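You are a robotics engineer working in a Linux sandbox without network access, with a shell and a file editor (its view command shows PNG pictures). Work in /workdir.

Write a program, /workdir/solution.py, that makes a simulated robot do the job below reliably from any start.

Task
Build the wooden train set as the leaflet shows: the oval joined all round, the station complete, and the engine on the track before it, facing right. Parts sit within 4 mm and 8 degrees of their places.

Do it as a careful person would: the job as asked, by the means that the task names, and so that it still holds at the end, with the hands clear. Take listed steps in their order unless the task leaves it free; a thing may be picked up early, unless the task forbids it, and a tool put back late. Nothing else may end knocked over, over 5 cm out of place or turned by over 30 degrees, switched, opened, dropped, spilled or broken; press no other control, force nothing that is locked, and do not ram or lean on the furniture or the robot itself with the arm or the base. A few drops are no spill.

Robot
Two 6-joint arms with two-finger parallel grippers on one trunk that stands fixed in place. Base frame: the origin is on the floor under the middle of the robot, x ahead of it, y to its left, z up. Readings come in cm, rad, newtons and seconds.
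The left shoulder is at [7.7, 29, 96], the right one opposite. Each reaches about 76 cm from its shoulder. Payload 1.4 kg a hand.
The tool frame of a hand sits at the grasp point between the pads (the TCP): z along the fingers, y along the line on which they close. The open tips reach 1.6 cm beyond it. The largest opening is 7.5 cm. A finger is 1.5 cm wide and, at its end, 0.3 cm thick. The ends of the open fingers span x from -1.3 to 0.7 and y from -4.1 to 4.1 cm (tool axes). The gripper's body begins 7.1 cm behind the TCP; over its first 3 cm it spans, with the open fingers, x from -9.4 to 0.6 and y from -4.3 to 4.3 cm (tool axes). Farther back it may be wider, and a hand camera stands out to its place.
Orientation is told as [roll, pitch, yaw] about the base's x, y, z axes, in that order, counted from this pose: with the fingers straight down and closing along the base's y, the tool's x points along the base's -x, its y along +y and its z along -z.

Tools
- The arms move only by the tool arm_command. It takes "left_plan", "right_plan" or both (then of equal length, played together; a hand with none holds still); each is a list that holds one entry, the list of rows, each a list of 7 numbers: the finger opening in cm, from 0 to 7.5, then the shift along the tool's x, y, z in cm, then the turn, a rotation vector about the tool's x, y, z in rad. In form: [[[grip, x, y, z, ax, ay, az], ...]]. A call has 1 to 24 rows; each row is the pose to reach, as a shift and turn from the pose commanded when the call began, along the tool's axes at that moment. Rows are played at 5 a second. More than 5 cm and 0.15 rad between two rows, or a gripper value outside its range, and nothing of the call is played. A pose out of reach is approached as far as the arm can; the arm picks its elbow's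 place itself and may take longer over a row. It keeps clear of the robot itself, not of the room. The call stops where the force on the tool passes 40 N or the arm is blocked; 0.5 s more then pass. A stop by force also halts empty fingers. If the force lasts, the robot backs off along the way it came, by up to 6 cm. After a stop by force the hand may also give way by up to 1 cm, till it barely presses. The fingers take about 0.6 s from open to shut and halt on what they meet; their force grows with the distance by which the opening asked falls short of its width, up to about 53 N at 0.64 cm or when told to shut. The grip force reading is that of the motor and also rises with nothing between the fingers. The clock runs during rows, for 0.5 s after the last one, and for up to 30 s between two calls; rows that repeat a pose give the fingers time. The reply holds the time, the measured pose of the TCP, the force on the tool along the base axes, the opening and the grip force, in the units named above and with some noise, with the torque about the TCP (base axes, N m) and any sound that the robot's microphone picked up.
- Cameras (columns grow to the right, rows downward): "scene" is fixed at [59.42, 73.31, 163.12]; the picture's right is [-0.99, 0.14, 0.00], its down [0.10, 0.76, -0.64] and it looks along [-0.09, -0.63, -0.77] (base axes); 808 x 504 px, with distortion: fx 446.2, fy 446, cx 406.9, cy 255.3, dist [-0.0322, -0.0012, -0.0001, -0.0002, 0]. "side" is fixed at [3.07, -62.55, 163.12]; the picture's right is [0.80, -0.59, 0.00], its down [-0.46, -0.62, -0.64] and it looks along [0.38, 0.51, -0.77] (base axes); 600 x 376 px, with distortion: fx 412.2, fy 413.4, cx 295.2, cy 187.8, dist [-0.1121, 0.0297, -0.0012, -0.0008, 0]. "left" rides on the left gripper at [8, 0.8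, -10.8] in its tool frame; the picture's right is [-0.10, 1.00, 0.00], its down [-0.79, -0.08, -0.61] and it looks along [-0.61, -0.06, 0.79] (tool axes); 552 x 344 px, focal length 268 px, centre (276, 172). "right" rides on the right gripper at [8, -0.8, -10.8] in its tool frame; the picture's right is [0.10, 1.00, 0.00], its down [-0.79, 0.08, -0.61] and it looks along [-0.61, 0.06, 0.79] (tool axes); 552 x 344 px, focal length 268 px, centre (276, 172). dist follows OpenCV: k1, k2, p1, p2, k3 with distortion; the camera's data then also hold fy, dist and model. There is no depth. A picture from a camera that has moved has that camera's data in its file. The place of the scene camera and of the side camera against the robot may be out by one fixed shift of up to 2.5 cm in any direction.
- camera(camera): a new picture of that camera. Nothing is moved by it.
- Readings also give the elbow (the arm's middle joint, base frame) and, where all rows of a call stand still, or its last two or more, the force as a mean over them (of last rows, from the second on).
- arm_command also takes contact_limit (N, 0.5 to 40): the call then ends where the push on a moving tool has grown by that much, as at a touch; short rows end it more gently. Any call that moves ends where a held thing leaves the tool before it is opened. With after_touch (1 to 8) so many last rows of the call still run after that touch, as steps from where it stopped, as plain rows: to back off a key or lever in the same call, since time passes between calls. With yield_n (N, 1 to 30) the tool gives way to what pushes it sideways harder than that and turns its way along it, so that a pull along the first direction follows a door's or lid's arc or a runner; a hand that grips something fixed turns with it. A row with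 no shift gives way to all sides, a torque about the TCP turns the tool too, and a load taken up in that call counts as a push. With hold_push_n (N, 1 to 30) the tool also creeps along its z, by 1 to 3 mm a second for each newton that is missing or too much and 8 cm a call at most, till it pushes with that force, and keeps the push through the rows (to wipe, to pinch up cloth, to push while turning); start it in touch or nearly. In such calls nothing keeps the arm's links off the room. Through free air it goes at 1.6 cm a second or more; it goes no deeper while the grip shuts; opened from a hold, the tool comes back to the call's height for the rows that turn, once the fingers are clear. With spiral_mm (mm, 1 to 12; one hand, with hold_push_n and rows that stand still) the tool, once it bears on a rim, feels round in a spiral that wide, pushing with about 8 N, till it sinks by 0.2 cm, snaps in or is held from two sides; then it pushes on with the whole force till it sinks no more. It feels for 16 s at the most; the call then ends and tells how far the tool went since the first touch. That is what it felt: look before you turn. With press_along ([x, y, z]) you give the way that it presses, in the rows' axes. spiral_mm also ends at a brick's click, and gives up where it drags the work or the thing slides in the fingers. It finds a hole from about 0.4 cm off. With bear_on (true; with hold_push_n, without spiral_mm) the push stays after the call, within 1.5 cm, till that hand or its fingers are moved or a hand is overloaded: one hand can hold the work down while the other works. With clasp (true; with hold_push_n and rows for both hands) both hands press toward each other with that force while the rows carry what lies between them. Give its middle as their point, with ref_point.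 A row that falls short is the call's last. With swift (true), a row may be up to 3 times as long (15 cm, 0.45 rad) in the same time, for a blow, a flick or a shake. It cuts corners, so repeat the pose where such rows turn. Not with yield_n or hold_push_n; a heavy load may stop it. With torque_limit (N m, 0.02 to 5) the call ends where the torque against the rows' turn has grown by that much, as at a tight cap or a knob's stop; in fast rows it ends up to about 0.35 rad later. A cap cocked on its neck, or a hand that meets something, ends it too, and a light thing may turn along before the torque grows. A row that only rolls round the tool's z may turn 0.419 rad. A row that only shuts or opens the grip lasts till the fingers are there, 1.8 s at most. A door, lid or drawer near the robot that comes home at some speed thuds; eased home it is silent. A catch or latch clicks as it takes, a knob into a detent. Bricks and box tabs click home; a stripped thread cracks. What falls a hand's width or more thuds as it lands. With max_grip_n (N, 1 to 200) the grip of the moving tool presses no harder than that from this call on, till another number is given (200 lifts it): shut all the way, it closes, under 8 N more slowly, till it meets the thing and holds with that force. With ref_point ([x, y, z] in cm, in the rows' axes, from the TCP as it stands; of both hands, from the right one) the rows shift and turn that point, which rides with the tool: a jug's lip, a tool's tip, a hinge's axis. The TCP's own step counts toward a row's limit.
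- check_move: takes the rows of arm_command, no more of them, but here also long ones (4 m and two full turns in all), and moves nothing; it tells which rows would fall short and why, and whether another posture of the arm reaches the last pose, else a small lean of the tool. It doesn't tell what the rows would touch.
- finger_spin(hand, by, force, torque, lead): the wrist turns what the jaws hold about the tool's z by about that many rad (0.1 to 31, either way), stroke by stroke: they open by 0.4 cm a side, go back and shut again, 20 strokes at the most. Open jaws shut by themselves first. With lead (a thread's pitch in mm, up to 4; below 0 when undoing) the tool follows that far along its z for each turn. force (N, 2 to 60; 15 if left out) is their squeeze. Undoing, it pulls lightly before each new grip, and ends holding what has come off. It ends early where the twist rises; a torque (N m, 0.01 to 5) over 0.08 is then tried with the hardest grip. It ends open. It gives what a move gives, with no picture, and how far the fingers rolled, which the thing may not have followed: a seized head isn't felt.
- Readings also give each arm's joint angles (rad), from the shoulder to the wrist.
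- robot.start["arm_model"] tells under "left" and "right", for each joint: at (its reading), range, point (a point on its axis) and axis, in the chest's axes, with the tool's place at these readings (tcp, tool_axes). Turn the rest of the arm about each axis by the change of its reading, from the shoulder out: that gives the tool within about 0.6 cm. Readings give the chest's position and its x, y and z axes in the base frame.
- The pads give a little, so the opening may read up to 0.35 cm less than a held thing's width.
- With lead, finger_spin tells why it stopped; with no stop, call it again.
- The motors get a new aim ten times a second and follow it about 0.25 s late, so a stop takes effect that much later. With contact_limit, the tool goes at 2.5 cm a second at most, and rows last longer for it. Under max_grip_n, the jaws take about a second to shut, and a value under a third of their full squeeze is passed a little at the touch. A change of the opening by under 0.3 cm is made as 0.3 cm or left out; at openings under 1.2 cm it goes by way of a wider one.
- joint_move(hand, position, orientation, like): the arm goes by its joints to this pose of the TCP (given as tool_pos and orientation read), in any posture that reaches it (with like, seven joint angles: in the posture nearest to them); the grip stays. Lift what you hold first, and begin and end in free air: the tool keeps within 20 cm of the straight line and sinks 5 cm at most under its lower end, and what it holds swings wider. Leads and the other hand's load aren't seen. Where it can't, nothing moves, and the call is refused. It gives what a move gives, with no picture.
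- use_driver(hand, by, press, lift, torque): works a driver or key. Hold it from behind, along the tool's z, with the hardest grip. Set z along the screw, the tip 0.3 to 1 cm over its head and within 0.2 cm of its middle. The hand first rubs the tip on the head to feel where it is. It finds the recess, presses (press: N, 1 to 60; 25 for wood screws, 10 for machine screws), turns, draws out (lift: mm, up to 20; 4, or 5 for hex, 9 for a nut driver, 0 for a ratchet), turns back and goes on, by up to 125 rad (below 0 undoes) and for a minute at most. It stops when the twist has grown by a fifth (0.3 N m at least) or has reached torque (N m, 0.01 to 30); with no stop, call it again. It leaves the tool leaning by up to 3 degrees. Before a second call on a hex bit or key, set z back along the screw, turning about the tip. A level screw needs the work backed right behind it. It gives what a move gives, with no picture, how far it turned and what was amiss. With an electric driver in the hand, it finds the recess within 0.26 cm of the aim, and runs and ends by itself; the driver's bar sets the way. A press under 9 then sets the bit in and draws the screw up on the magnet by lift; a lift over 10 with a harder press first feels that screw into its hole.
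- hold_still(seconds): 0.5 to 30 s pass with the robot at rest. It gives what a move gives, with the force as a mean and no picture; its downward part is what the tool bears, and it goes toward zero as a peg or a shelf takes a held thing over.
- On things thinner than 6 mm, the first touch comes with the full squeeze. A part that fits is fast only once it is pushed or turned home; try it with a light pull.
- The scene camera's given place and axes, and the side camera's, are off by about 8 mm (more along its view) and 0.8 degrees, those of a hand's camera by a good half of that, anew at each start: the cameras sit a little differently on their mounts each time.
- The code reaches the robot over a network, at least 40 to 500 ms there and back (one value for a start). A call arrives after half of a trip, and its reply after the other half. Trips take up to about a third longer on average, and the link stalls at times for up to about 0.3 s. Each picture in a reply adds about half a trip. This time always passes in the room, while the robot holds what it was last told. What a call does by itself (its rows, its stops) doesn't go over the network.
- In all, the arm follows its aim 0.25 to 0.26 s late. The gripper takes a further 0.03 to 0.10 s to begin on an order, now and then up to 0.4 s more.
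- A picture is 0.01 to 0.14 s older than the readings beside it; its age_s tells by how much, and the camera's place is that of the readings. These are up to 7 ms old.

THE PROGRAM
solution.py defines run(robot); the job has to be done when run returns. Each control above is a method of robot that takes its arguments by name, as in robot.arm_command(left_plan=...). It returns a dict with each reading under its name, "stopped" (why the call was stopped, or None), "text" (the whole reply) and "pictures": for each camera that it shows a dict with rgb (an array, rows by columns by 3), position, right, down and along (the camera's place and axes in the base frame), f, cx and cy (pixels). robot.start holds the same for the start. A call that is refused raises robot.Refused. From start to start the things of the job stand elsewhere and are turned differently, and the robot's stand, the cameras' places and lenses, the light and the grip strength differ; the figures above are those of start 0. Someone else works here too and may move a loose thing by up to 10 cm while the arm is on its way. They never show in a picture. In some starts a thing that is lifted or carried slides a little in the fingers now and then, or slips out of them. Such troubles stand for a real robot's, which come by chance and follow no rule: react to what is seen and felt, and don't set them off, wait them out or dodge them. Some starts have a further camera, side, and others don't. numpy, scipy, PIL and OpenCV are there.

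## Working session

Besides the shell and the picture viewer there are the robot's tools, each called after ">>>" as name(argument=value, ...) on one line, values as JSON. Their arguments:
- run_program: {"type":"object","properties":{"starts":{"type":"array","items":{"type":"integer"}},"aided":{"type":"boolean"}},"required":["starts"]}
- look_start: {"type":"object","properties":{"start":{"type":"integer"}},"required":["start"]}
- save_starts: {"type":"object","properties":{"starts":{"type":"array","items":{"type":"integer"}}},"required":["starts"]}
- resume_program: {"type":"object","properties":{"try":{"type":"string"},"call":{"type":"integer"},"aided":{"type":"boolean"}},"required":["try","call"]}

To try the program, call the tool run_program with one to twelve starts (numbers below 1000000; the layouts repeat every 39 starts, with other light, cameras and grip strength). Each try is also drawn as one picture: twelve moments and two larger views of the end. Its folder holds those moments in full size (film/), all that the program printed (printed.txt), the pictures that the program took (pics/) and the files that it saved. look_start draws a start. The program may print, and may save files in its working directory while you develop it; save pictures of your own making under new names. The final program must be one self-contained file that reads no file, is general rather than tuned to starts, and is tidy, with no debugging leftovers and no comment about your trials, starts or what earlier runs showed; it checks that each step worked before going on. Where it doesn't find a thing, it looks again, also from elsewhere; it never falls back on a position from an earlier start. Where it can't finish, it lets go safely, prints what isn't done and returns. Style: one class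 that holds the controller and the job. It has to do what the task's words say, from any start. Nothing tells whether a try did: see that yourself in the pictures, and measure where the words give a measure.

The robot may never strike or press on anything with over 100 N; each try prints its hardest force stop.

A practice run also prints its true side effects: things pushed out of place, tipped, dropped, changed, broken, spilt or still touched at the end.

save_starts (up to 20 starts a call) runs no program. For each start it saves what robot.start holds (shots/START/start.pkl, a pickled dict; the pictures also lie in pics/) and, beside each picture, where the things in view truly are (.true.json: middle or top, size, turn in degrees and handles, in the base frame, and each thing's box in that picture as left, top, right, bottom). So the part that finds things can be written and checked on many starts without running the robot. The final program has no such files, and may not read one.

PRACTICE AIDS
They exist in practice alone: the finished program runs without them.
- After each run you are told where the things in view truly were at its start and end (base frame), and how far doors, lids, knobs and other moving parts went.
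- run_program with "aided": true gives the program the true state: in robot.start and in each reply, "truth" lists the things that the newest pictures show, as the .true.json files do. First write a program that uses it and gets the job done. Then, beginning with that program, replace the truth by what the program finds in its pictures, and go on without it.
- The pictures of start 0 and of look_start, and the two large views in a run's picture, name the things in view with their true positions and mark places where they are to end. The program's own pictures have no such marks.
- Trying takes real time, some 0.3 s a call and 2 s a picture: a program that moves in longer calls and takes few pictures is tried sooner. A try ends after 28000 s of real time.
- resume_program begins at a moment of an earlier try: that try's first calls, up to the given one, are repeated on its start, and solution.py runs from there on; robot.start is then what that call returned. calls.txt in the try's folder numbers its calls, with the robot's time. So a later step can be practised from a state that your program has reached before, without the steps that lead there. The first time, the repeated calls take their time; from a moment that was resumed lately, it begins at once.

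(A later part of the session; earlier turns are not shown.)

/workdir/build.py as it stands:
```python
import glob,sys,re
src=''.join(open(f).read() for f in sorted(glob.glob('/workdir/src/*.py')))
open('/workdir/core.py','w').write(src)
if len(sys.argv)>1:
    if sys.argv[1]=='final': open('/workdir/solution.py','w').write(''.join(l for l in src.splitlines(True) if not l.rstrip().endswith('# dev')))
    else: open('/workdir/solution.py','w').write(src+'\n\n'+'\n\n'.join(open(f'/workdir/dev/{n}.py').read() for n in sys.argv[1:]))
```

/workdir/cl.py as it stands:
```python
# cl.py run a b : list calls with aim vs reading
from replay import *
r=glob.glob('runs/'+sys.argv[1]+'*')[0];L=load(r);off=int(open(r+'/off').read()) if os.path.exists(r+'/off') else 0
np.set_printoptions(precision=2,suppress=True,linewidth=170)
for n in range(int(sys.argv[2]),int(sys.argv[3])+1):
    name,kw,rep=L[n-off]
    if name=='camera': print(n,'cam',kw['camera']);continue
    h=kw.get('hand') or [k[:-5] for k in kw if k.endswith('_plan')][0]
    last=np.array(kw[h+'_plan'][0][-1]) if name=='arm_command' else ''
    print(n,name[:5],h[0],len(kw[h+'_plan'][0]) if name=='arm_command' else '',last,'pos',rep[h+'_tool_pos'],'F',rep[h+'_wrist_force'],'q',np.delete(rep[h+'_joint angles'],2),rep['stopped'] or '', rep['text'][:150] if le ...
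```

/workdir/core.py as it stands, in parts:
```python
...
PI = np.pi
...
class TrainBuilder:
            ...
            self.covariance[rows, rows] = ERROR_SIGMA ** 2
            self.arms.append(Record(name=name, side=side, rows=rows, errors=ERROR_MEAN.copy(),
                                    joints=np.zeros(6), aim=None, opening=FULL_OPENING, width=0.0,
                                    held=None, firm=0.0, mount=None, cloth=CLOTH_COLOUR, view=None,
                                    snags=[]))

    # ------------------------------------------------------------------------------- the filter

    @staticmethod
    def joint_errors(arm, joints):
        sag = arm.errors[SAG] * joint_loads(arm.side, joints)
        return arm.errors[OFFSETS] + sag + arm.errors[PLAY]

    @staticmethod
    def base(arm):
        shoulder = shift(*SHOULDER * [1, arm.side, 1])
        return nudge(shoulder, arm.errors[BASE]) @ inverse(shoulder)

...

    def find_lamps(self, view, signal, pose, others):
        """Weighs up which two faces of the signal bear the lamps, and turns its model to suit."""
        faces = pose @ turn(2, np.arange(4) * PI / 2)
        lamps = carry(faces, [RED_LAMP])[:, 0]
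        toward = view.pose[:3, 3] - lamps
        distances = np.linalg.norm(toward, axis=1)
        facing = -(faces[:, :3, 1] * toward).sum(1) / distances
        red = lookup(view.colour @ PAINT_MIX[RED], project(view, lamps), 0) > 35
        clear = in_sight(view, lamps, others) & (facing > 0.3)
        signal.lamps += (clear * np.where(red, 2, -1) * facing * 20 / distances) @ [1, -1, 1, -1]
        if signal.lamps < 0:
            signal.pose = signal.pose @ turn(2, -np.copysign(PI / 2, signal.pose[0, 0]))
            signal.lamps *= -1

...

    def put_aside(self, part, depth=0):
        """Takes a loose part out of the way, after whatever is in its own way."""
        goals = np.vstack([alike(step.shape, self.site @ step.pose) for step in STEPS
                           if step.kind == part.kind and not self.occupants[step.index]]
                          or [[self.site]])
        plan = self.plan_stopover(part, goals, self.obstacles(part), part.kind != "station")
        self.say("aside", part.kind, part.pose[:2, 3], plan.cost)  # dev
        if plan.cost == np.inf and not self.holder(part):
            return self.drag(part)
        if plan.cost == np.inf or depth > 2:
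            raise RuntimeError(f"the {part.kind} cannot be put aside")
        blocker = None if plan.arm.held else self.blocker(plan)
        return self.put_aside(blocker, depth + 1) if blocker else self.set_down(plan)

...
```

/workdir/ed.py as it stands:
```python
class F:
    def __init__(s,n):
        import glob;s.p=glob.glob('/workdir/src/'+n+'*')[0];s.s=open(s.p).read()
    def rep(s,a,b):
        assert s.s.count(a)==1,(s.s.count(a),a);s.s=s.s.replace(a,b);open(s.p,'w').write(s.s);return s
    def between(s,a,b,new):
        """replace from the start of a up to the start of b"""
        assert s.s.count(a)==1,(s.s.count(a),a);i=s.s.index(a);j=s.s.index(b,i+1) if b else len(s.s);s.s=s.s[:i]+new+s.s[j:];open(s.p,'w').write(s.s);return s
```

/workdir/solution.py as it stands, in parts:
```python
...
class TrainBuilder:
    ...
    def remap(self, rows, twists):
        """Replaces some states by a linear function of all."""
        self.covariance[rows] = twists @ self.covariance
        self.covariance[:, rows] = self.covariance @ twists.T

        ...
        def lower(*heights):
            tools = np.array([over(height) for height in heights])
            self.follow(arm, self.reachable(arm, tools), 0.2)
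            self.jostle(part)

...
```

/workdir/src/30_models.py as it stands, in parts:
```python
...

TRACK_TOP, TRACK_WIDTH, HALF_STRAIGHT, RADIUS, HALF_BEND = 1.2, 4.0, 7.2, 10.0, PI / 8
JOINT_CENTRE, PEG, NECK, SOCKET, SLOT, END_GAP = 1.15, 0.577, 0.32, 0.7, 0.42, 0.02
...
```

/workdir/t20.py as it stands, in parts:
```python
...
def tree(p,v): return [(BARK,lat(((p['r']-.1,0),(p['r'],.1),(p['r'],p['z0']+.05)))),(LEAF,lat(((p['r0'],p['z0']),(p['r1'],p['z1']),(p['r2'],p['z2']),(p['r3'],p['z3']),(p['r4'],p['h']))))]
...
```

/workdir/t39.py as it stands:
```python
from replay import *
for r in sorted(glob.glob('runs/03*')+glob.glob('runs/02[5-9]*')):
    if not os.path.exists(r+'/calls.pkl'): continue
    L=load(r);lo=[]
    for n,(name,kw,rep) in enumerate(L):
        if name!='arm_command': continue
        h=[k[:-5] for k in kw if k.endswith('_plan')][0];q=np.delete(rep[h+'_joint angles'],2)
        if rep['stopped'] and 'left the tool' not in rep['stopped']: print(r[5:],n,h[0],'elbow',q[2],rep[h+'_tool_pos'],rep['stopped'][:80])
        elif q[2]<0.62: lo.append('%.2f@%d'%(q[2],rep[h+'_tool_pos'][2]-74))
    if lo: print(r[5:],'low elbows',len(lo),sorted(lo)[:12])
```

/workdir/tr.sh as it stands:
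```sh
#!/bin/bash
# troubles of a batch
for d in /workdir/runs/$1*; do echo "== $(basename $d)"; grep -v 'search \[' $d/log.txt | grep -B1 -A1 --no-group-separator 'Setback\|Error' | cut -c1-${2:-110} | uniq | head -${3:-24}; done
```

```bash
cd /workdir && cat > lint.py <<'EOF'
import ast,re,sys,builtins,symtable
src=open('solution.py').read();tree=ast.parse(src)
words=re.findall(r'[A-Za-z_]\w*',re.sub(r'""".*?"""','',src,flags=re.S))
from collections import Counter
c=Counter(words)
defs=set()
for n in ast.walk(tree):
    if isinstance(n,(ast.FunctionDef,ast.ClassDef)): defs.add(n.name)
for n in tree.body:
    if isinstance(n,ast.Assign):
        for t in n.targets:
            for m in ast.walk(t):
                if isinstance(m,ast.Name): defs.add(m.id)
    if isinstance(n,(ast.Import,ast.ImportFrom)):
        for a in n.names: defs.add(a.asname or a.name)
print('unused',[d for d in defs if c[d]<2])
# undefined globals
top=symtable.symtable(src,'s','exec');g={s.get_name() for s in top.get_symbols() if s.is_assigned() or s.is_imported() or s.is_namespace()}
def walk(t):
    for s in t.get_symbols():
        if s.is_global() and s.get_name() not in g and not hasattr(builtins,s.get_name()): print('undefined',s.get_name(),t.get_name())
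        if t.get_type()=='function' or str(t.get_type()).lower().endswith('function'):
            if s.is_local() and not s.is_referenced() and s.get_name()!='_' and not any(s.get_name() in [x.get_name() for x in ch.get_symbols()] for ch in t.get_children()): print('unused local',s.get_name(),t.get_name())
            if s.is_local() and s.get_name() in g: print('shadows',s.get_name(),t.get_name())
    for ch in t.get_children(): walk(ch)
walk(top)
# attributes set but never read
st={n.attr for n in ast.walk(tree) if isinstance(n,ast.Attribute) and isinstance(n.ctx,ast.Store)}|{k.arg for n in ast.walk(tree) if isinstance(n,ast.Call) and getattr(n.func,'id','')=='Record' for k in n.keywords}
ld={n.attr for n in ast.walk(tree) if isinstance(n,ast.Attribute) and isinstance(n.ctx,ast.Load)}
print('attrs never read',st-ld)
L=src.split('\n')
for i,l in enumerate(L):
    if l!=l.rstrip(): print('trailing',i+1)
    if len(l)>100: print('long',i+1)
    if re.match(r'(def |class |# -----)',l):
        if not(L[i-1]=='' and (L[i-2]=='' and L[i-3]!='' or L[i-2].startswith('# -----'))): print('blank before',i+1,l[:40],[x[:20] for x in L[i-3:i]])
    if '# -----' in l and len(l)!=98: print('rule',i+1,len(l))
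    if l=='' and L[i-1]=='' and i+1<len(L) and L[i+1].startswith(' '): print('double blank',i+1)
EOF
python3 lint.py
```

```text
unused ['run', 'TRACK_WIDTH', '__init__']
shadows x shift
shadows y shift
shadows z shift
shadows x flat
shadows y flat
unused local .0 genexpr
shadows side links
shadows side joint_axes
shadows side joint_loads
unused local centres joint_loads
unused local weights joint_loads
shadows side solve_joints
shadows side tool_at
shadows side drawn_in
shadows side body_room
shadows side awkwardness
unused local inward block
unused local angles lathe
shadows radius lathe
shadows z lathe
shadows radius arc
shadows radius track_edges
shadows y track_edges
shadows side track_edges
shadows x track_edges
unused local cuts track_solids
shadows side track_solids
shadows z track_solids
shadows x track_solids
shadows y track_solids
shadows x engine_solids
shadows y engine_solids
unused local extra grasp
shadows side grasp
unused local ends flat_grasps
unused local kind bar_grasps
shadows x toppled_dowel
shadows z toppled_dowel
shadows side toppled_engine
unused local opening finger_corners
unused local side finger_corners
shadows side finger_corners
unused local z finger_corners
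shadows z finger_corners
shadows x finger_corners
shadows y finger_corners
unused local opening finger_solids
shadows side finger_solids
shadows side hand_points
shadows side outline
unused local .0 genexpr
unused local .0 genexpr
unused local .0 genexpr
unused local reach matches
shadows x laid_on
shadows y laid_on
unused local .0 genexpr
shadows side __init__
unused local .0 genexpr
unused local pixels screens
unused local .0 genexpr
unused local self find_lamps
unused local astray explained
unused local chart identify
shadows x enrol
shadows y enrol
shadows x lookout
shadows y lookout
shadows z lookout
unused local .0 genexpr
shadows x inspect
shadows y inspect
shadows z inspect
unused local kinds missing
unused local top search
unused local explained search
shadows x search
shadows y search
unused local .0 genexpr
unused local .0 genexpr
unused local part others
unused local loose obstacles
unused local .0 genexpr
unused local .0 genexpr
shadows x stopovers
shadows y stopovers
unused local .0 genexpr
unused local room squatters
unused local .0 genexpr
unused local .0 genexpr
unused local walls choose_site
unused local tools choose_site
shadows x choose_site
shadows y choose_site
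unused local seated loose
unused local .0 genexpr
shadows depth put_aside
unused local .0 genexpr
shadows x review
unused local .0 genexpr
unused local .0 genexpr
unused local .0 genexpr
unused local .0 genexpr
unused local .0 genexpr
attrs never read set()
blank before 479 # -------------------------------------- ['    wrist = list(pro', '    return np.vstack', '']
blank before 920 # -------------------------------------- ['                  ya', '                  ti', '']
rule 956 96
rule 1085 96
rule 1303 96
rule 1449 95
rule 1639 97
```

```bash
cd /workdir && cat > p2.py <<'EOF'
from ed import F
import glob,re
F('30').rep("TRACK_TOP, TRACK_WIDTH, HALF_STRAIGHT, RADIUS, HALF_BEND = 1.2, 4.0, 7.2, 10.0, PI / 8","TRACK_TOP, HALF_STRAIGHT, RADIUS, HALF_BEND = 1.2, 7.2, 10.0, PI / 8")
F('60').rep("def put_aside(self, part, depth=0):","def put_aside(self, part, level=0):").rep("or depth > 2:","or level > 2:").rep("blocker, depth + 1)","blocker, level + 1)")
F('50').rep("    def find_lamps(self, view, signal, pose, others):","    @staticmethod\n    def find_lamps(view, signal, pose, others):")
for p in sorted(glob.glob('src/*.py')):
    s=open(p).read()
    def fix(m):
        ind,t=m.group(1),m.group(2);return ind+'# '+'-'*(98-len(ind)-3-len(t))+' '+t
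    s=re.sub(r'^( *)# -{5,} (.*)$',fix,s,flags=re.M)
    if p[4:6] in('30','45'): s=s.rstrip('\n')+'\n\n\n'
    if p[4:6] in('40','50'): s=s.lstrip('\n')
    open(p,'w').write(s)
EOF
python3 p2.py; python3 build.py final; python3 lint.py | grep -v "^unused local\|^shadows"; grep -l TRACK_WIDTH dev/* *.py; cat dev/log.py | head -70; python3 build.py rec log main; python3 -c "import solution"
```

```text
unused ['__init__', 'run']
attrs never read set()
p2.py
import traceback
np.set_printoptions(precision=2,suppress=True,linewidth=170)
def reshape(p):
    S=[MODELS[p.kind]]+TOPPLED.get(p.kind,[])
    return S[int(p.shape)] if isinstance(p.shape,int) else min(S,key=lambda x:abs(x.centre-p.shape.centre).sum())
class Dev(TrainBuilder):
    def note(s,tag,arm,part,goal):
        g=twist_to(part.pose,goal)
        print(f'  [{s.robot.n}] {tag} {part.kind} {arm.name[0]} d={(g[3:]*10).round(1)} rot={np.degrees(g[:3]).round(1)} q={part.quality:.2f} w={arm.width}')
    def say(s,*a): print(f'[{s.robot.n} t={s.robot.t:.0f}]',*[round(x,2) if isinstance(x,float) else x for x in a])
    def look(s,arm,widely=True):
        d=dict(arms=[Record(**{**a.__dict__,'view':None,'held':a.held and a.held.slot}) for a in s.arms],parts={k:Record(**{**p.__dict__,'shape':[x is p.shape for x in [MODELS[p.kind]]+TOPPLED.get(p.kind,[])].index(True)}) for k,p in s.parts.items()},covariance=s.covariance,looks=s.looks,site=s.site,walls=None)
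        open(f'K{s.robot.n+1:04d}.pkl','wb').write(pickle.dumps(d))
        v=super().look(arm,widely)
        im=(255*np.clip(v.colour/255,0,1)**.8).astype('u1');im=cv2.resize(im,None,fx=2,fy=2,interpolation=cv2.INTER_CUBIC)
        for p in s.parts.values():
            if depth(v,p.pose[:3,3])<4: continue
            px=project(v,model_edges(v,p.shape,p.pose)[0])*2+.5;col=(255,0,255) if p.seen==s.looks else (0,255,255)
            for q in np.rint(px).astype(int):
                if 0<=q[0]<1103 and 0<=q[1]<687: im[q[1]:q[1]+2,q[0]:q[0]+2]=col
        cv2.imwrite(f'L{s.robot.n:04d}.jpg',im[::-1,::-1,::-1],[cv2.IMWRITE_JPEG_QUALITY,85])
        return v
    def save(s):
        d={k:v for k,v in s.__dict__.items() if k!='robot' and not callable(v)}
        open(f'S{s.robot.n:04d}.pkl','wb').write(zlib.compress(pickle.dumps(d),1))
    def load(s,path):
        s.__dict__.update(pickle.loads(zlib.decompress(open(path,'rb').read())))
        for p in s.parts.values(): p.shape=reshape(p);p.__dict__.setdefault('doubts',0);p.__dict__.setdefault('missed',-1)
        s.__dict__.setdefault('losses',[])
        s.robot.n=int(path[-8:-4]);open('off','w').write(str(s.robot.n))
    def report(s):
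        out=[]
        for st in STEPS:
            p=s.occupants[st.index]
            if p:
                m=misfit(p.shape,p.pose,s.site@st.pose);out.append('%s %.1f/%.1f/%.0f'%(st.kind[:3],m.middle*10,m.height*10,np.degrees(m.yaw)))
            else: out.append(st.kind.upper())
        s.say('END',', '.join(out))
```

>>> run_program(starts=[113,103,107,108,79,80,81,82])

```text
start 113: the program ran to its end; ended at 591 s after 525 calls; force stops 0; side effects: none; picture: runs/039_start113/film.png
truly, at the start (base frame, cm): toy station middle [37.2, 0.9, 74.9], turned 10.0 degrees; curved track middle [55.9, -25.1, 74.6], turned 87.0 degrees; curved track middle [44.6, -23.0, 74.6], turned 121.0 degrees; curved track middle [33.9, -23.5, 74.6], turned -100.0 degrees; curved track middle [24.1, -14.9, 74.6], turned -113.0 degrees; straight track middle [23.4, -46.6, 74.6], turned -99.0 degrees; curved track middle [54.0, 30.5, 74.6], turned -118.0 degrees; curved track middle [49.5, 18.1, 74.6], turned 154.0 degrees; curved track middle [42.0, 28.2, 74.6], turned 17.0 degrees; curved track middle [26.4, 19.9, 74.6], turned -91.0 degrees; toy engine middle [24.6, 42.9, 76.6], turned 15.0 degrees; roof post middle [45.0, -14.2, 77.0], turned -33.0 degrees; roof post middle [54.8, -13.5, 77.0], turned -52.0 degrees; toy signal middle [46.0, -38.3, 77.5], turned -121.0 degrees; toy tree middle [32.4, 20.5, 77.3], turned -110.0 degrees; toy tree middle [68.0, -29.7, 77.3], turned 172.0 degrees
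truly, at the end (base frame, cm): toy station middle [30.4, -4.4, 74.9], turned -91.0 degrees; curved track middle [44.8, -15.3, 74.6], turned 67.0 degrees; curved track middle [39.6, -20.7, 74.6], turned 22.0 degrees; curved track middle [32.1, -20.9, 74.6], turned -24.0 degrees; curved track middle [26.7, -15.8, 74.6], turned -69.0 degrees; straight track middle [45.8, -3.7, 74.6], turned 89.0 degrees; curved track middle [44.7, 6.7, 74.6], turned 112.0 degrees; curved track middle [39.3, 11.9, 74.6], turned 157.0 degrees; curved track middle [31.9, 11.6, 74.6], turned -158.0 degrees; curved track middle [26.8, 6.1, 74.6], turned -114.0 degrees; toy engine middle [25.6, -4.5, 77.6], turned -91.0 degrees; roof post middle [31.6, -1.5, 77.5], turned -21.0 degrees; roof post middle [31.5, -7.5, 77.5], turned 13.0 degrees; toy signal middle [29.4, -12.0, 78.0], turned -91.0 degrees; toy tree middle [35.7, 3.0, 77.8], turned -28.0 degrees; toy tree middle [35.4, -12.1, 77.8], turned -97.0 degrees
0 retries;  [525 t=591] END sta 0.0/0.0/0, cur 1.0/0.1/0, cur 0.8/-0.1/1, cur 1.4/-0.0/1, cur 2.1/-0.1/0, str 1.7/-0.0/0, cur 0.8/0.0/0, cur 0.8/-0.0/0, cur 0.7/-0.0/1, cur 1.7/0.1/1, eng 1.4/0.0/0, sig 1.2/0.0/0, tre 0.7/-0.0/0, tre 1.7/0.0/0, pos 1.0/-0.0/0, pos 0.3/0.0/0, roo 1.5/-0.1/1

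start 103: the program ran to its end; ended at 866 s after 627 calls; force stops 1, the hardest at 40 N; side effects: none; picture: runs/039_start103/film.png
truly, at the start (base frame, cm): toy station middle [46.6, -11.8, 74.9], turned 8.0 degrees; curved track middle [56.2, -35.0, 74.6], turned -113.0 degrees; curved track middle [46.7, -27.9, 74.6], turned -88.0 degrees; curved track middle [38.6, -38.2, 74.6], turned -76.0 degrees; curved track middle [28.8, -22.8, 74.6], turned -87.0 degrees; straight track middle [45.5, -48.7, 74.6], turned -173.0 degrees; curved track middle [65.1, 26.4, 74.6], turned -20.0 degrees; curved track middle [45.1, 18.3, 74.6], turned 102.0 degrees; curved track middle [43.7, 6.0, 74.6], turned 172.0 degrees; curved track middle [31.4, 15.7, 74.6], turned 34.0 degrees; toy engine middle [29.6, 34.3, 76.6], turned 133.0 degrees; roof post middle [67.4, -35.7, 77.0], turned 171.0 degrees; roof post middle [32.5, -13.6, 77.0], turned 25.0 degrees; toy signal middle [48.4, -40.6, 77.5], turned -89.0 degrees; toy tree middle [46.6, 46.8, 77.3], turned 55.0 degrees; toy tree middle [63.0, -56.0, 77.3], turned 84.0 degrees
truly, at the end (base frame, cm): toy station middle [30.5, 5.9, 74.9], turned -90.0 degrees; curved track middle [44.8, -4.7, 74.6], turned 67.0 degrees; curved track middle [32.2, -10.6, 74.6], turned -22.0 degrees; curved track middle [26.8, -5.5, 74.6], turned -67.0 degrees; curved track middle [39.7, -10.3, 74.6], turned 23.0 degrees; straight track middle [45.8, 6.8, 74.6], turned 89.0 degrees; curved track middle [26.4, 16.4, 74.6], turned -111.0 degrees; curved track middle [39.0, 22.3, 74.6], turned 157.0 degrees; curved track middle [44.5, 17.3, 74.6], turned 113.0 degrees; curved track middle [31.5, 22.0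, 74.6], turned -159.0 degrees; toy engine middle [25.6, 6.0, 77.6], turned -90.0 degrees; roof post middle [31.7, 2.9, 77.5], turned -66.0 degrees; roof post middle [31.6, 8.9, 77.5], turned 45.0 degrees; toy signal middle [29.7, -1.7, 78.0], turned -89.0 degrees; toy tree middle [35.7, 13.5, 77.8], turned -148.0 degrees; toy tree middle [35.7, -1.6, 77.8], turned 54.0 degrees
4 retries;  [627 t=866] END sta 0.0/0.0/0, cur 1.1/0.2/0, cur 2.2/0.0/0, cur 1.9/0.0/0, cur 1.3/-0.0/0, str 0.3/0.1/1, cur 0.3/0.1/0, cur 0.5/0.1/0, cur 0.7/0.0/1, cur 1.2/0.2/2, eng 0.3/0.1/0, sig 1.1/-0.0/1, tre 0.4/-0.0/0, tre 1.2/-0.1/0, pos 0.5/0.0/0, pos 0.6/0.0/0, roo 1.1/-0.4/0

start 107: the program ran to its end; ended at 639 s after 563 calls; force stops 0; side effects: none; picture: runs/039_start107/film.png
truly, at the start (base frame, cm): toy station middle [40.8, -2.4, 74.9], turned 18.0 degrees; curved track middle [59.8, -35.4, 74.6], turned -86.0 degrees; curved track middle [49.3, -32.5, 74.6], turned 95.0 degrees; curved track middle [42.1, -38.2, 74.6], turned -88.0 degrees; curved track middle [27.6, -34.4, 74.6], turned -92.0 degrees; straight track middle [37.1, -51.9, 74.6], turned 7.0 degrees; curved track middle [50.6, 28.4, 74.6], turned 143.0 degrees; curved track middle [40.0, 14.1, 74.6], turned 8.0 degrees; curved track middle [39.0, 27.0, 74.6], turned -63.0 degrees; curved track middle [28.8, 21.4, 74.6], turned -112.0 degrees; toy engine middle [31.7, 38.3, 76.6], turned 77.0 degrees; roof post middle [27.5, -12.9, 77.0], turned -99.0 degrees; roof post middle [59.6, -22.6, 77.0], turned 86.0 degrees; toy signal middle [65.8, -39.6, 77.5], turned -84.0 degrees; toy tree middle [49.6, 13.1, 77.3], turned -114.0 degrees; toy tree middle [39.6, -25.5, 77.3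], turned -102.0 degrees
truly, at the end (base frame, cm): toy station middle [32.2, -1.8, 74.9], turned -91.0 degrees; curved track middle [46.6, -12.6, 74.6], turned 67.0 degrees; curved track middle [41.4, -18.1, 74.6], turned 22.0 degrees; curved track middle [34.0, -18.3, 74.6], turned -23.0 degrees; curved track middle [28.5, -13.2, 74.6], turned -68.0 degrees; straight track middle [47.5, -1.1, 74.6], turned 90.0 degrees; curved track middle [33.4, 14.2, 74.6], turned -158.0 degrees; curved track middle [40.9, 14.5, 74.6], turned 157.0 degrees; curved track middle [28.3, 8.8, 74.6], turned -113.0 degrees; curved track middle [46.4, 9.4, 74.6], turned 112.0 degrees; toy engine middle [27.3, -1.8, 77.6], turned -91.0 degrees; roof post middle [33.4, 1.1, 77.5], turned -105.0 degrees; roof post middle [33.3, -4.9, 77.5], turned 174.0 degrees; toy signal middle [31.3, -9.3, 78.0], turned -90.0 degrees; toy tree middle [37.2, -9.4, 77.8], turned 27.0 degrees; toy tree middle [37.5, 5.6, 77.8], turned -93.0 degrees
3 retries;  [563 t=639] END sta 0.0/0.0/0, cur 1.4/-0.1/0, cur 1.7/-0.1/0, cur 1.1/-0.1/0, cur 1.7/0.0/1, str 1.2/-0.1/0, cur 1.4/0.1/0, cur 1.2/0.1/0, cur 1.2/0.1/0, cur 1.3/0.1/1, eng 0.9/0.0/0, sig 0.7/0.0/0, tre 0.1/0.0/0, tre 0.9/0.0/0, pos 0.0/0.0/0, pos 0.4/0.0/0, roo 1.0/-0.1/0

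start 108: the program ran to its end; ended at 760 s after 530 calls; force stops 0; side effects: none; picture: runs/039_start108/film.png
truly, at the start (base frame, cm): toy station middle [39.6, 5.3, 74.9], turned -168.0 degrees; curved track middle [54.7, -23.5, 74.6], turned 88.0 degrees; curved track middle [47.8, -11.5, 74.6], turned 3.0 degrees; curved track middle [31.9, -19.6, 74.6], turned -100.0 degrees; curved track middle [23.1, -16.9, 74.6], turned -107.0 degrees; straight track middle [26.9, -35.1, 74.6], turned 0.0 degrees; curved track middle [65.2, 30.6, 74.6], turned -21.0 degrees; curved track middle [41.2, 26.4, 74.6], turned -86.0 degrees; curved track middle [24.4, 16.9, 74.6], turned 95.0 degrees; curved track middle [24.2, 35.7, 74.6], turned -102.0 degrees; toy engine middle [33.5, 40.7, 76.6], turned 176.0 degrees; roof post middle [48.8, -29.0, 77.0], turned 73.0 degrees; roof post middle [51.7, -34.8, 77.0], turned -167.0 degrees; toy signal middle [40.7, -34.3, 77.5], turned -85.0 degrees; toy tree middle [51.2, 40.3, 77.3], turned 18.0 degrees; toy tree middle [46.3, -23.1, 77.3], turned 175.0 degrees
truly, at the end (base frame, cm): toy station middle [30.4, 6.3, 74.9], turned -90.0 degrees; curved track middle [39.7, -9.9, 74.6], turned 22.0 degrees; curved track middle [32.3, -10.1, 74.6], turned -23.0 degrees; curved track middle [44.8, -4.4, 74.6], turned 67.0 degrees; curved track middle [26.4, 16.8, 74.6], turned -112.0 degrees; straight track middle [45.7, 7.1, 74.6], turned 90.0 degrees; curved track middle [31.5, 22.3, 74.6], turned -158.0 degrees; curved track middle [26.8, -5.1, 74.6], turned -68.0 degrees; curved track middle [44.6, 17.6, 74.6], turned 113.0 degrees; curved track middle [39.0, 22.7, 74.6], turned 157.0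 degrees; toy engine middle [25.5, 6.3, 77.6], turned -90.0 degrees; roof post middle [31.5, 9.2, 77.5], turned -47.0 degrees; roof post middle [31.5, 3.2, 77.5], turned 18.0 degrees; toy signal middle [29.5, -1.3, 78.0], turned -90.0 degrees; toy tree middle [35.6, 13.7, 77.8], turned -177.0 degrees; toy tree middle [35.5, -1.3, 77.8], turned 77.0 degrees
0 retries;  [530 t=760] END sta 0.0/0.0/0, cur 0.2/0.0/0, cur 0.8/-0.0/0, cur 0.4/0.0/0, cur 1.1/0.1/0, str 0.7/-0.0/0, cur 1.3/-0.0/1, cur 1.5/-0.0/0, cur 0.9/-0.0/0, cur 1.1/-0.1/1, eng 0.7/0.1/0, sig 1.0/-0.0/0, tre 1.0/-0.0/0, tre 0.7/-0.1/0, pos 0.4/-0.0/0, pos 0.1/-0.0/0, roo 0.9/0.2/0

start 79: the program ran to its end; ended at 767 s after 593 calls; force stops 0; side effects: none; picture: runs/039_start79/film.png
truly, at the start (base frame, cm): toy station middle [43.5, 7.3, 74.9], turned -91.0 degrees; curved track middle [57.8, -14.4, 74.6], turned -3.0 degrees; curved track middle [50.7, -25.3, 74.6], turned 91.0 degrees; curved track middle [42.3, -17.7, 74.6], turned -98.0 degrees; curved track middle [31.4, -21.1, 74.6], turned -98.0 degrees; straight track middle [37.5, -38.1, 74.6], turned 144.0 degrees; curved track middle [60.7, 35.1, 74.6], turned 12.0 degrees; curved track middle [52.0, 24.7, 74.6], turned 40.0 degrees; curved track middle [42.3, 37.4, 74.6], turned 92.0 degrees; curved track middle [34.5, 38.6, 74.6], turned -101.0 degrees; toy engine middle [39.7, 50.6, 76.6], turned -111.0 degrees; roof post middle [55.2, 2.7, 77.0], turned 38.0 degrees; roof post middle [44.6, -26.2, 77.0], turned -5.0 degrees; toy signal middle [71.1, -22.7, 77.5], turned -124.0 degrees; toy tree middle [50.1, 34.4, 77.3], turned -11.0 degrees; toy tree middle [67.1, -32.0, 77.3], turned 50.0 degrees
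truly, at the end (base frame, cm): toy station middle [34.8, 5.5, 74.9], turned -90.0 degrees; curved track middle [49.2, -5.1, 74.6], turned 67.0 degrees; curved track middle [44.2, -10.7, 74.6], turned 22.0 degrees; curved track middle [36.7, -10.9, 74.6], turned -23.0 degrees; curved track middle [30.9, 16.2, 74.6], turned -112.0 degrees; straight track middle [50.2, 6.2, 74.6], turned 90.0 degrees; curved track middle [35.9, 21.6, 74.6], turned -158.0 degrees; curved track middle [49.0, 16.8, 74.6], turned 112.0 degrees; curved track middle [31.1, -5.9, 74.6], turned -69.0 degrees; curved track middle [43.6, 22.0, 74.6], turned 157.0 degrees; toy engine middle [30.0, 5.7, 77.6], turned -89.0 degrees; roof post middle [36.0, 2.6, 77.5], turned -22.0 degrees; roof post middle [36.0, 8.6, 77.5], turned -161.0 degrees; toy signal middle [33.9, -2.0, 78.0], turned -90.0 degrees; toy tree middle [40.0, 13.1, 77.8], turned -168.0 degrees; toy tree middle [39.9, -1.9, 77.8], turned 23.0 degrees
1 retries;  [593 t=767] END sta 0.0/0.0/0, cur 1.1/0.1/1, cur 1.3/-0.0/0, cur 2.0/-0.0/1, cur 0.9/0.1/0, str 2.2/0.2/0, cur 1.2/0.3/0, cur 1.7/0.3/0, cur 0.7/0.2/0, cur 0.6/0.2/0, eng 1.4/0.4/1, sig 1.2/-0.1/0, tre 0.8/-0.1/0, tre 0.9/-0.1/0, pos 0.5/0.0/0, pos 0.8/0.0/0, roo 0.9/0.2/1

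start 80: the program ran to its end; ended at 720 s after 665 calls; force stops 0; side effects: none; picture: runs/039_start80/film.png
truly, at the start (base frame, cm): toy station middle [40.0, 4.1, 74.9], turned -137.0 degrees; curved track middle [55.3, -18.4, 74.6], turned -57.0 degrees; curved track middle [46.0, -18.3, 74.6], turned 92.0 degrees; curved track middle [37.0, -20.5, 74.6], turned -91.0 degrees; curved track middle [30.4, -14.7, 74.6], turned -95.0 degrees; straight track middle [39.5, -35.2, 74.6], turned -17.0 degrees; curved track middle [48.1, 29.1, 74.6], turned -69.0 degrees; curved track middle [51.1, 43.9, 74.6], turned 177.0 degrees; curved track middle [37.6, 38.4, 74.6], turned 83.0 degrees; curved track middle [30.0, 25.4, 74.6], turned -110.0 degrees; toy engine middle [26.3, 53.6, 76.6], turned -74.0 degrees; roof post middle [39.4, -47.9, 77.0], turned -147.0 degrees; roof post middle [58.1, -31.6, 77.0], turned -18.0 degrees; toy signal middle [52.1, -35.1, 77.5], turned -121.0 degrees; toy tree middle [38.9, 22.5, 77.3], turned 67.0 degrees; toy tree middle [34.8, -43.2, 77.3], turned -161.0 degrees
truly, at the end (base frame, cm): toy station middle [32.5, -4.2, 74.9], turned -89.0 degrees; curved track middle [47.0, -14.6, 74.6], turned 68.0 degrees; curved track middle [29.1, -15.6, 74.6], turned -67.0 degrees; curved track middle [34.6, -20.6, 74.6], turned -22.0 degrees; curved track middle [42.1, -20.2, 74.6], turned 23.0 degrees; straight track middle [47.8, -3.0, 74.6], turned 90.0 degrees; curved track middle [28.5, 6.4, 74.6], turned -112.0 degrees; curved track middle [46.4, 7.4, 74.6], turned 113.0 degrees; curved track middle [33.4, 11.9, 74.6], turned -157.0 degrees; curved track middle [40.9, 12.4, 74.6], turned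 158.0 degrees; toy engine middle [27.7, -4.0, 77.6], turned -89.0 degrees; roof post middle [33.6, -1.1, 77.5], turned 148.0 degrees; roof post middle [33.6, -7.2, 77.5], turned 75.0 degrees; toy signal middle [31.7, -11.7, 78.0], turned -89.0 degrees; toy tree middle [37.5, 3.4, 77.8], turned 40.0 degrees; toy tree middle [37.7, -11.6, 77.8], turned 138.0 degrees
2 retries;  [665 t=720] END sta 0.0/0.0/0, cur 1.0/0.1/0, cur 1.0/0.0/1, cur 0.9/-0.0/1, cur 0.2/-0.1/0, str 2.1/0.0/0, cur 0.7/0.0/0, cur 1.7/0.1/0, cur 0.5/0.1/0, cur 1.7/0.1/1, eng 2.3/0.1/0, sig 0.7/0.2/1, tre 0.5/0.0/0, tre 0.3/-0.1/0, pos 0.7/0.0/0, pos 0.3/0.0/0, roo 0.9/0.1/0

start 81: the program ran to its end; ended at 821 s after 540 calls; force stops 0; side effects: none; picture: runs/039_start81/film.png
truly, at the start (base frame, cm): toy station middle [39.0, -1.8, 74.9], turned 30.0 degrees; curved track middle [51.9, -16.5, 74.6], turned 178.0 degrees; curved track middle [48.7, -25.8, 74.6], turned 83.0 degrees; curved track middle [39.6, -19.6, 74.6], turned -73.0 degrees; curved track middle [27.4, -20.0, 74.6], turned -108.0 degrees; straight track middle [34.6, -42.7, 74.6], turned -2.0 degrees; curved track middle [55.7, 34.5, 74.6], turned 112.0 degrees; curved track middle [45.7, 19.2, 74.6], turned 107.0 degrees; curved track middle [36.7, 28.6, 74.6], turned 84.0 degrees; curved track middle [26.7, 30.7, 74.6], turned -77.0 degrees; toy engine middle [33.6, 47.5, 76.6], turned 71.0 degrees; roof post middle [35.9, -52.0, 77.0], turned -144.0 degrees; roof post middle [60.2, -38.2, 77.0], turned 112.0 degrees; toy signal middle [46.1, -44.5, 77.5], turned -99.0 degrees; toy tree middle [55.4, 43.8, 77.3], turned 87.0 degrees; toy tree middle [67.7, -27.2, 77.3], turned -72.0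 degrees
truly, at the end (base frame, cm): toy station middle [32.2, -4.6, 74.9], turned -89.0 degrees; curved track middle [46.9, -15.1, 74.6], turned 68.0 degrees; curved track middle [41.9, -20.6, 74.6], turned 23.0 degrees; curved track middle [28.8, -16.0, 74.6], turned -67.0 degrees; curved track middle [34.3, -21.0, 74.6], turned -22.0 degrees; straight track middle [47.6, -3.5, 74.6], turned 91.0 degrees; curved track middle [40.7, 12.0, 74.6], turned 158.0 degrees; curved track middle [46.2, 6.9, 74.6], turned 113.0 degrees; curved track middle [33.2, 11.5, 74.6], turned -157.0 degrees; curved track middle [28.2, 5.9, 74.6], turned -111.0 degrees; toy engine middle [27.5, -4.8, 77.6], turned -90.0 degrees; roof post middle [33.4, -1.7, 77.5], turned -78.0 degrees; roof post middle [33.4, -7.6, 77.5], turned -150.0 degrees; toy signal middle [31.5, -12.1, 78.0], turned -88.0 degrees; toy tree middle [37.4, 2.9, 77.8], turned 11.0 degrees; toy tree middle [37.4, -12.1, 77.8], turned 171.0 degrees
2 retries;  [540 t=821] END sta 0.0/0.0/0, cur 0.8/0.0/0, cur 0.6/-0.0/0, cur 1.4/-0.0/0, cur 2.0/0.0/0, str 1.6/-0.0/0, cur 0.2/-0.0/0, cur 1.2/-0.0/0, cur 0.4/-0.0/0, cur 0.6/0.1/1, eng 1.3/0.0/0, sig 0.5/-0.0/1, tre 0.4/-0.0/0, tre 0.7/-0.0/0, pos 0.3/-0.0/0, pos 0.4/0.0/0, roo 1.1/-0.0/0

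start 82: the program ran to its end; ended at 724 s after 570 calls; force stops 0; side effects: none; picture: runs/039_start82/film.png
truly, at the start (base frame, cm): toy station middle [40.1, 17.5, 74.9], turned -167.0 degrees; curved track middle [38.8, -0.4, 74.6], turned 67.0 degrees; curved track middle [48.2, -11.8, 74.6], turned 172.0 degrees; curved track middle [36.8, -21.5, 74.6], turned 111.0 degrees; curved track middle [23.2, -11.6, 74.6], turned -76.0 degrees; straight track middle [27.3, -35.2, 74.6], turned 29.0 degrees; curved track middle [62.9, 39.0, 74.6], turned 87.0 degrees; curved track middle [44.5, 34.6, 74.6], turned -60.0 degrees; curved track middle [32.3, 35.0, 74.6], turned 102.0 degrees; curved track middle [20.8, 35.5, 74.6], turned -91.0 degrees; toy engine middle [36.6, 53.0, 76.6], turned 61.0 degrees; roof post middle [55.5, -21.1, 77.0], turned 85.0 degrees; roof post middle [25.4, -25.9, 77.0], turned 176.0 degrees; toy signal middle [60.4, -23.5, 77.5], turned -105.0 degrees; toy tree middle [49.4, 50.2, 77.3], turned -31.0 degrees; toy tree middle [53.2, -41.0, 77.3], turned -139.0 degrees
truly, at the end (base frame, cm): toy station middle [30.6, 5.8, 74.9], turned -91.0 degrees; curved track middle [32.3, -10.6, 74.6], turned -23.0 degrees; curved track middle [45.0, -5.0, 74.6], turned 66.0 degrees; curved track middle [39.9, -10.4, 74.6], turned 21.0 degrees; curved track middle [26.9, -5.5, 74.6], turned -68.0 degrees; straight track middle [46.0, 6.4, 74.6], turned 90.0 degrees; curved track middle [26.8, 16.5, 74.6], turned -113.0 degrees; curved track middle [39.4, 22.1, 74.6], turned 157.0 degrees; curved track middle [44.8, 16.9, 74.6], turned 112.0 degrees; curved track middle [32.0, 21.9, 74.6], turned -159.0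 degrees; toy engine middle [25.8, 6.0, 77.6], turned -90.0 degrees; roof post middle [31.8, 2.8, 77.5], turned -146.0 degrees; roof post middle [31.8, 8.8, 77.5], turned 168.0 degrees; toy signal middle [29.7, -1.6, 78.0], turned -91.0 degrees; toy tree middle [35.9, 13.3, 77.8], turned -58.0 degrees; toy tree middle [35.7, -1.7, 77.8], turned -62.0 degrees
1 retries;  [570 t=724] END sta 0.0/0.0/0, cur 0.5/0.1/0, cur 1.1/-0.0/1, cur 1.7/0.0/1, cur 1.6/-0.0/0, str 1.3/-0.0/1, cur 0.4/-0.1/0, cur 0.7/-0.0/0, cur 0.7/0.0/0, cur 1.5/0.0/1, eng 0.3/0.1/1, sig 0.3/-0.1/0, tre 0.6/-0.0/0, tre 0.5/-0.1/0, pos 0.7/0.0/0, pos 0.5/0.0/0, roo 1.0/-0.0/1
```

```bash
cd /workdir && ./tr.sh 039 170 12; python3 t39.py runs/039_start103 2>&1 | tail -12
```

```text
== 039_start103
  [37] grip curve l d=[ 0.3  0.3 -0.2] rot=[-0.1 -0.3  0.1] q=0.99 w=5.44
Setback: the left arm was stopped: stopped in row 3 (left hand): the held thing left the tool; the commanded pose is now the measured one
Setback: the left arm was stopped: stopped in row 1 (left hand): the held thing left the tool; the commanded pose is now the measured one
[42 t=73] lost curve [31.13 15.19  0.  ]
  [89] grip station r d=[-0.7  1.7 -6.3] rot=[0.2 0.1 0.1] q=0.96 w=5.72
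Setback: the fingers did not close on the station as they should
[93 t=148] step 0 station [ 46.48 -17.11] 2.08 True 0.0
  [401] lifted engine l d=[ 0.4 -0.3 -0.3] rot=[-0.  -0.  -0.1] q=0.93 w=2.7
Setback: the left arm was stopped: stopped in row 2 (left hand): the force on the tool passed its limit at 40 N (the readings are from after the stop); the commanded pose
[408 t=561] step 10 engine [32.73 37.8 ] 1.37 False 0.0
== 039_start107
  [77] lifted curve r d=[ 0.2 -1.   0.4] rot=[-0.1 -0.  -0. ] q=0.99 w=4.11
Setback: the right arm was stopped: stopped in row 1 (right hand): the held thing left the tool; the commanded pose is now the measured one
[80 t=101] lost curve [ 40.13 -38.73   0.  ]
[251 t=285] step 6 curve [39.68 12.76] 1.78 False 0.0
Setback: the tree is in the way of the curve
[256 t=289] step 6 curve [39.64 12.75] 2.73 False 0.0
Setback: the curve is not where it was expected
[263 t=295] doubt 6 [45.77 12.76  0.6 ]
== 039_start108
== 039_start113
== 039_start79
  [38] grip station l d=[ 0.3 -0.2 -4.8] rot=[ 0.  -0.1 -0.1] q=0.99 w=5.8
Setback: the fingers did not close on the station as they should
[42 t=62] step 0 station [37.43  7.93] 0.83 True 0.0
== 039_start80
  [103] lifted curve r d=[-0.3  0.3 -0.3] rot=[ 0.2 -0.3 -0.6] q=0.88 w=3.92
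Setback: the right arm was stopped: stopped in row 5 (right hand): the held thing left the tool; the commanded pose is now the measured one
[106 t=129] lost curve [ 36.13 -18.62   0.  ]
[390 t=432] step 11 signal [ 53.22 -33.11] 0.67 True 0.0
Setback: the signal is not where it was expected
[396 t=442] step 11 signal [ 53.19 -33.06] 0.66 True 0.0
== 039_start81
[47 t=83] aside curve [ 27.45 -18.57] 1.48
Setback: the curve is not where it was expected
[56 t=98] doubt 0 [ 30.35 -27.2    0.6 ]
  [70] lifted station r d=[-0.4  0.6  0.1] rot=[0.1 0.1 0. ] q=0.96 w=4.31
Setback: the right arm was stopped: stopped in row 8 (right hand): the held thing left the tool; the commanded pose is now the measured one
[73 t=125] lost station [33.54 -8.47  0.  ]
== 039_start82
[180 t=228] step 5 straight [ 26.82 -35.54] 2.44 False 0.0
Setback: the straight is not where it was expected
[187 t=238] doubt 5 [ 34.14 -42.32   0.6 ]
036_start27 low elbows 7 ['0.51@4', '0.57@1', '0.59@5', '0.59@5', '0.60@1', '0.60@3', '0.61@2']
036_start28 low elbows 1 ['0.60@10']
036_start29 353 r elbow 0.513 [61.87, -33.74, 80.99] stopped in row 1 (right hand): the force on the tool passed its limit at 40 N (t
036_start29 354 r elbow 0.496 [62.54, -33.72, 83.54] stopped in row 5 (right hand): the force on the tool passed its limit at 40 N (t
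036_start29 355 r elbow 0.48 [62.22, -33.64, 84.71] stopped in row 4 (right hand): the force on the tool passed its limit at 40 N (t
036_start29 379 r elbow 0.501 [63.05, -35.5, 85.33] stopped in row 3 (right hand): the force on the tool passed its limit at 40 N (t
036_start29 low elbows 9 ['0.45@10', '0.47@14', '0.47@14', '0.51@11', '0.51@12', '0.51@12', '0.56@11', '0.56@12', '0.57@10']
036_start30 low elbows 4 ['0.47@14', '0.53@14', '0.57@12', '0.59@18']
039_start103 405 l elbow 2.3 [31.6, 39.73, 78.58] stopped in row 2 (left hand): the force on the tool passed its limit at 40 N (th
039_start107 low elbows 3 ['0.57@5', '0.59@3', '0.61@4']
039_start81 low elbows 1 ['0.60@10']
039_start82 low elbows 2 ['0.61@13', '0.62@9']
```

View /workdir/runs/039_start103/film.png

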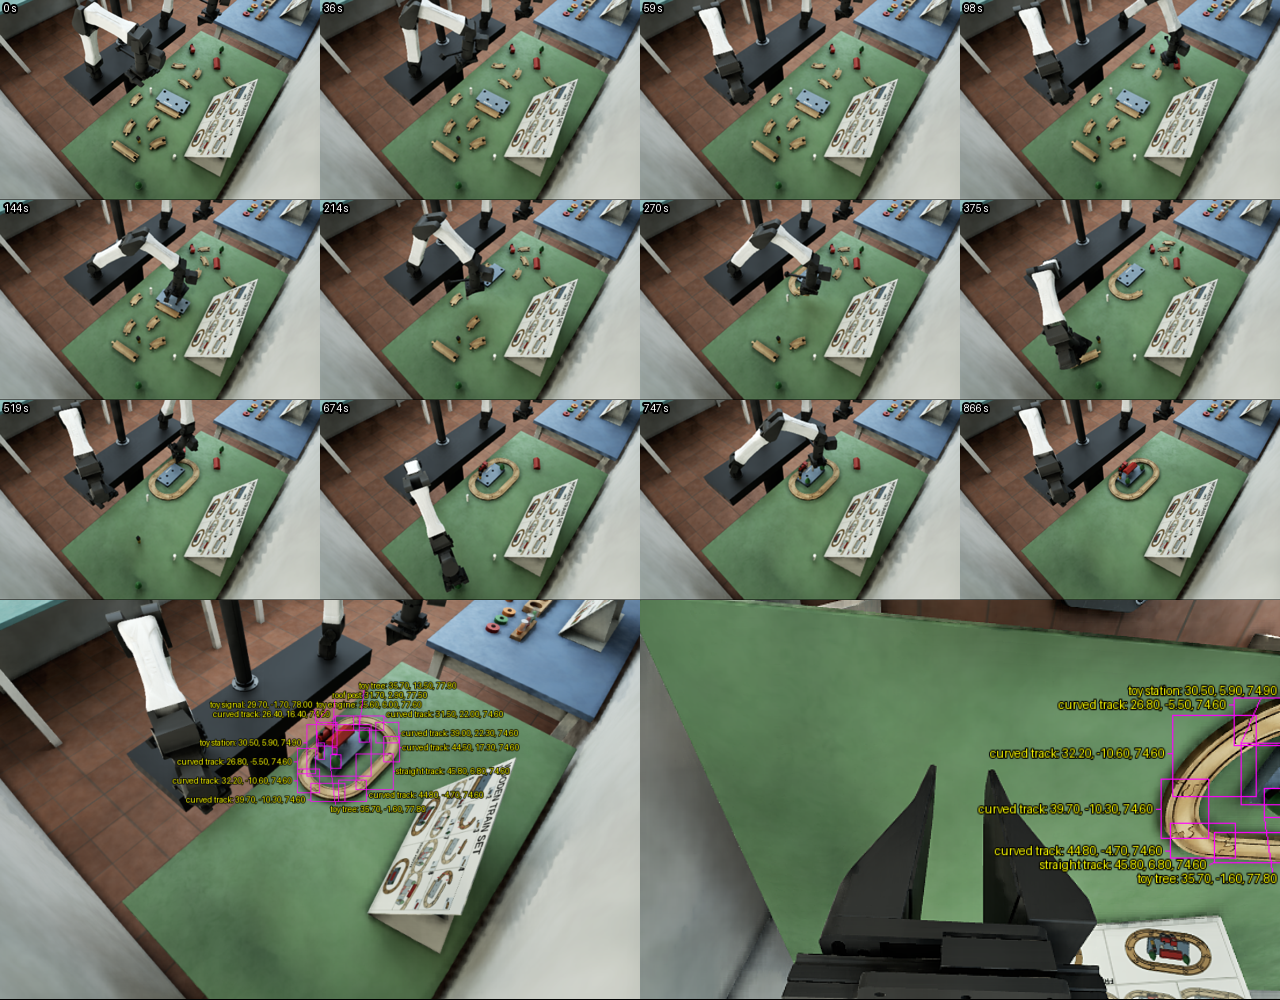

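```bash
cd /workdir && grep -n "\[39[0-9]\|\[40[0-9]\|\[41[0-9]" runs/039_start103/log.txt | cut -c1-170; python3 cl.py runs/039_start103 396 410 2>&1 | cut -c1-220; cat lv.py | head -20
```

```text
120:  [398] grip engine l d=[ 0.6 -1.5 -0.2] rot=[-0.1 -0.1 -0.2] q=0.90 w=4.25
121:  [401] lifted engine l d=[ 0.4 -0.3 -0.3] rot=[-0.  -0.  -0.1] q=0.93 w=2.7
123:[408 t=561] step 10 engine [32.73 37.8 ] 1.37 False 0.0
124:  [411] down engine l d=[-2.6 -0.2  0.1] rot=[-0.1  0.5  0.1] q=0.93 w=2.7
125:[414 t=569] step 10 engine [32.4  37.82] 1.14 True 0.0
Traceback (most recent call last):
  File "/workdir/cl.py", line 3, in <module>
    r=glob.glob('runs/'+sys.argv[1]+'*')[0];L=load(r);off=int(open(r+'/off').read()) if os.path.exists(r+'/off') else 0
      ~~~~~~~~~~~~~~~~~~~~~~~~~~~~~~~~~~^^^
IndexError: list index out of range
# lv.py run n1 n2 ... : montage of overlay looks (nearest at or before)
import sys,glob,cv2
from mont import mont
r=glob.glob('runs/'+sys.argv[1]+'*')[0];fs=sorted(glob.glob(r+'/L*.jpg'));ims=[];lab=[]
for a in sys.argv[2:]:
    if '-' in a: lo,hi=map(int,a.split('-'));sel=[f for f in fs if lo<=int(f[-8:-4])<=hi]
    else: sel=[[f for f in fs if int(f[-8:-4])<=int(a)][-1]]
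    for f in sel: ims.append(cv2.imread(f)[:,:,::-1]);lab.append(f[-8:-4])
n=len(ims);mont(ims,1 if n==1 else 2 if n<=4 else 3,s=1 if n==1 else .66 if n<=4 else .45,label=lab)
```

```bash
cd /workdir && python3 cl.py 039_start103 396 412 2>&1 | cut -c1-220; python3 lv.py 039_start103 397-413
```

```text
396 arm_c l 2 [ 4.2   0.35 -0.12  2.99  0.01  0.01 -0.  ] pos [26.27, 27.46, 78.34] F [-0.1, 0.2, 2.7] q [ 0.25  0.22  2.47  0.47  1.54 -0.74]  
397 arm_c l 1 [ 4.2  -0.17  0.12 -0.11 -0.   -0.   -0.  ] pos [26.27, 27.45, 78.25] F [-2.0, -0.6, 0.2] q [ 0.25  0.23  2.46  0.47  1.54 -0.74]  
398 arm_c l 1 [ 4.2  -0.17  0.15 -0.21 -0.01 -0.01  0.  ] pos [26.47, 27.47, 78.39] F [3.2, -1.0, -2.5] q [ 0.25  0.22  2.46  0.47  1.54 -0.73]  
399 arm_c l 2 [ 0. -0.  0.  0. -0. -0.  0.] pos [26.54, 27.36, 78.42] F [1.6, 0.0, 0.6] q [ 0.25  0.22  2.46  0.47  1.54 -0.73]  
400 arm_c l 2 [ 0.    0.02 -0.01 -3.09 -0.   -0.   -0.  ] pos [26.51, 27.27, 81.42] F [-0.1, 0.8, -2.3] q [ 0.25  0.12  2.42  0.61  1.54 -0.73]  
401 cam left
402 arm_c l 20 [ 0.    4.94  7.94 -0.71 -0.   -0.   -2.47] pos [30.5, 35.87, 82.01] F [-3.5, -1.2, -1.0] q [-0.4   0.22  2.27  0.67  1.55  1.08]  
403 arm_c l 5 [ 0.   -3.97 -0.63  1.65 -0.    0.   -0.51] pos [31.65, 39.61, 80.45] F [-1.1, 0.0, 1.5] q [-0.53  0.28  2.27  0.61  1.55  1.46]  
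404 cam left
405 arm_c l 2 [ 0.   -0.08 -0.08  2.14  0.    0.    0.  ] pos [31.6, 39.73, 78.58] F [0.2, 0.3, -0.5] q [-0.54  0.33  2.3   0.52  1.55  1.46] stopped in row 2 (left hand): the force on the tool passed its limit at 40 N (
406 arm_c l 1 [ 0.    0.04 -0.17 -2.24  0.01 -0.    0.  ] pos [31.69, 39.82, 80.48] F [0.3, -0.1, -1.6] q [-0.54  0.28  2.27  0.6   1.55  1.46]  
407 joint l   pos [31.71, 39.84, 80.46] F [0.4, 0.7, 0.1] q [-0.54  0.28  2.27  0.6   1.55  1.46]  
408 cam left
409 arm_c l 5 [ 0.    0.1  -0.36  0.17 -0.01  0.01  0.27] pos [32.03, 40.04, 80.31] F [0.5, 1.1, 0.9] q [-0.53  0.33  2.2   0.62  1.55  1.2 ]  
410 cam left
411 arm_c l 2 [ 0.    0.12 -0.05  2.18  0.    0.    0.01] pos [32.01, 39.95, 78.55] F [-0.6, -0.9, 5.8] q [-0.53  0.38  2.23  0.55  1.55  1.2 ]  
412 arm_c l 2 [ 3.8  0.   0.   0.   0.   0.  -0. ] pos [32.0, 40.01, 78.63] F [-0.2, -0.4, -0.8] q [-0.53  0.38  2.22  0.56  1.55  1.2 ]  
```

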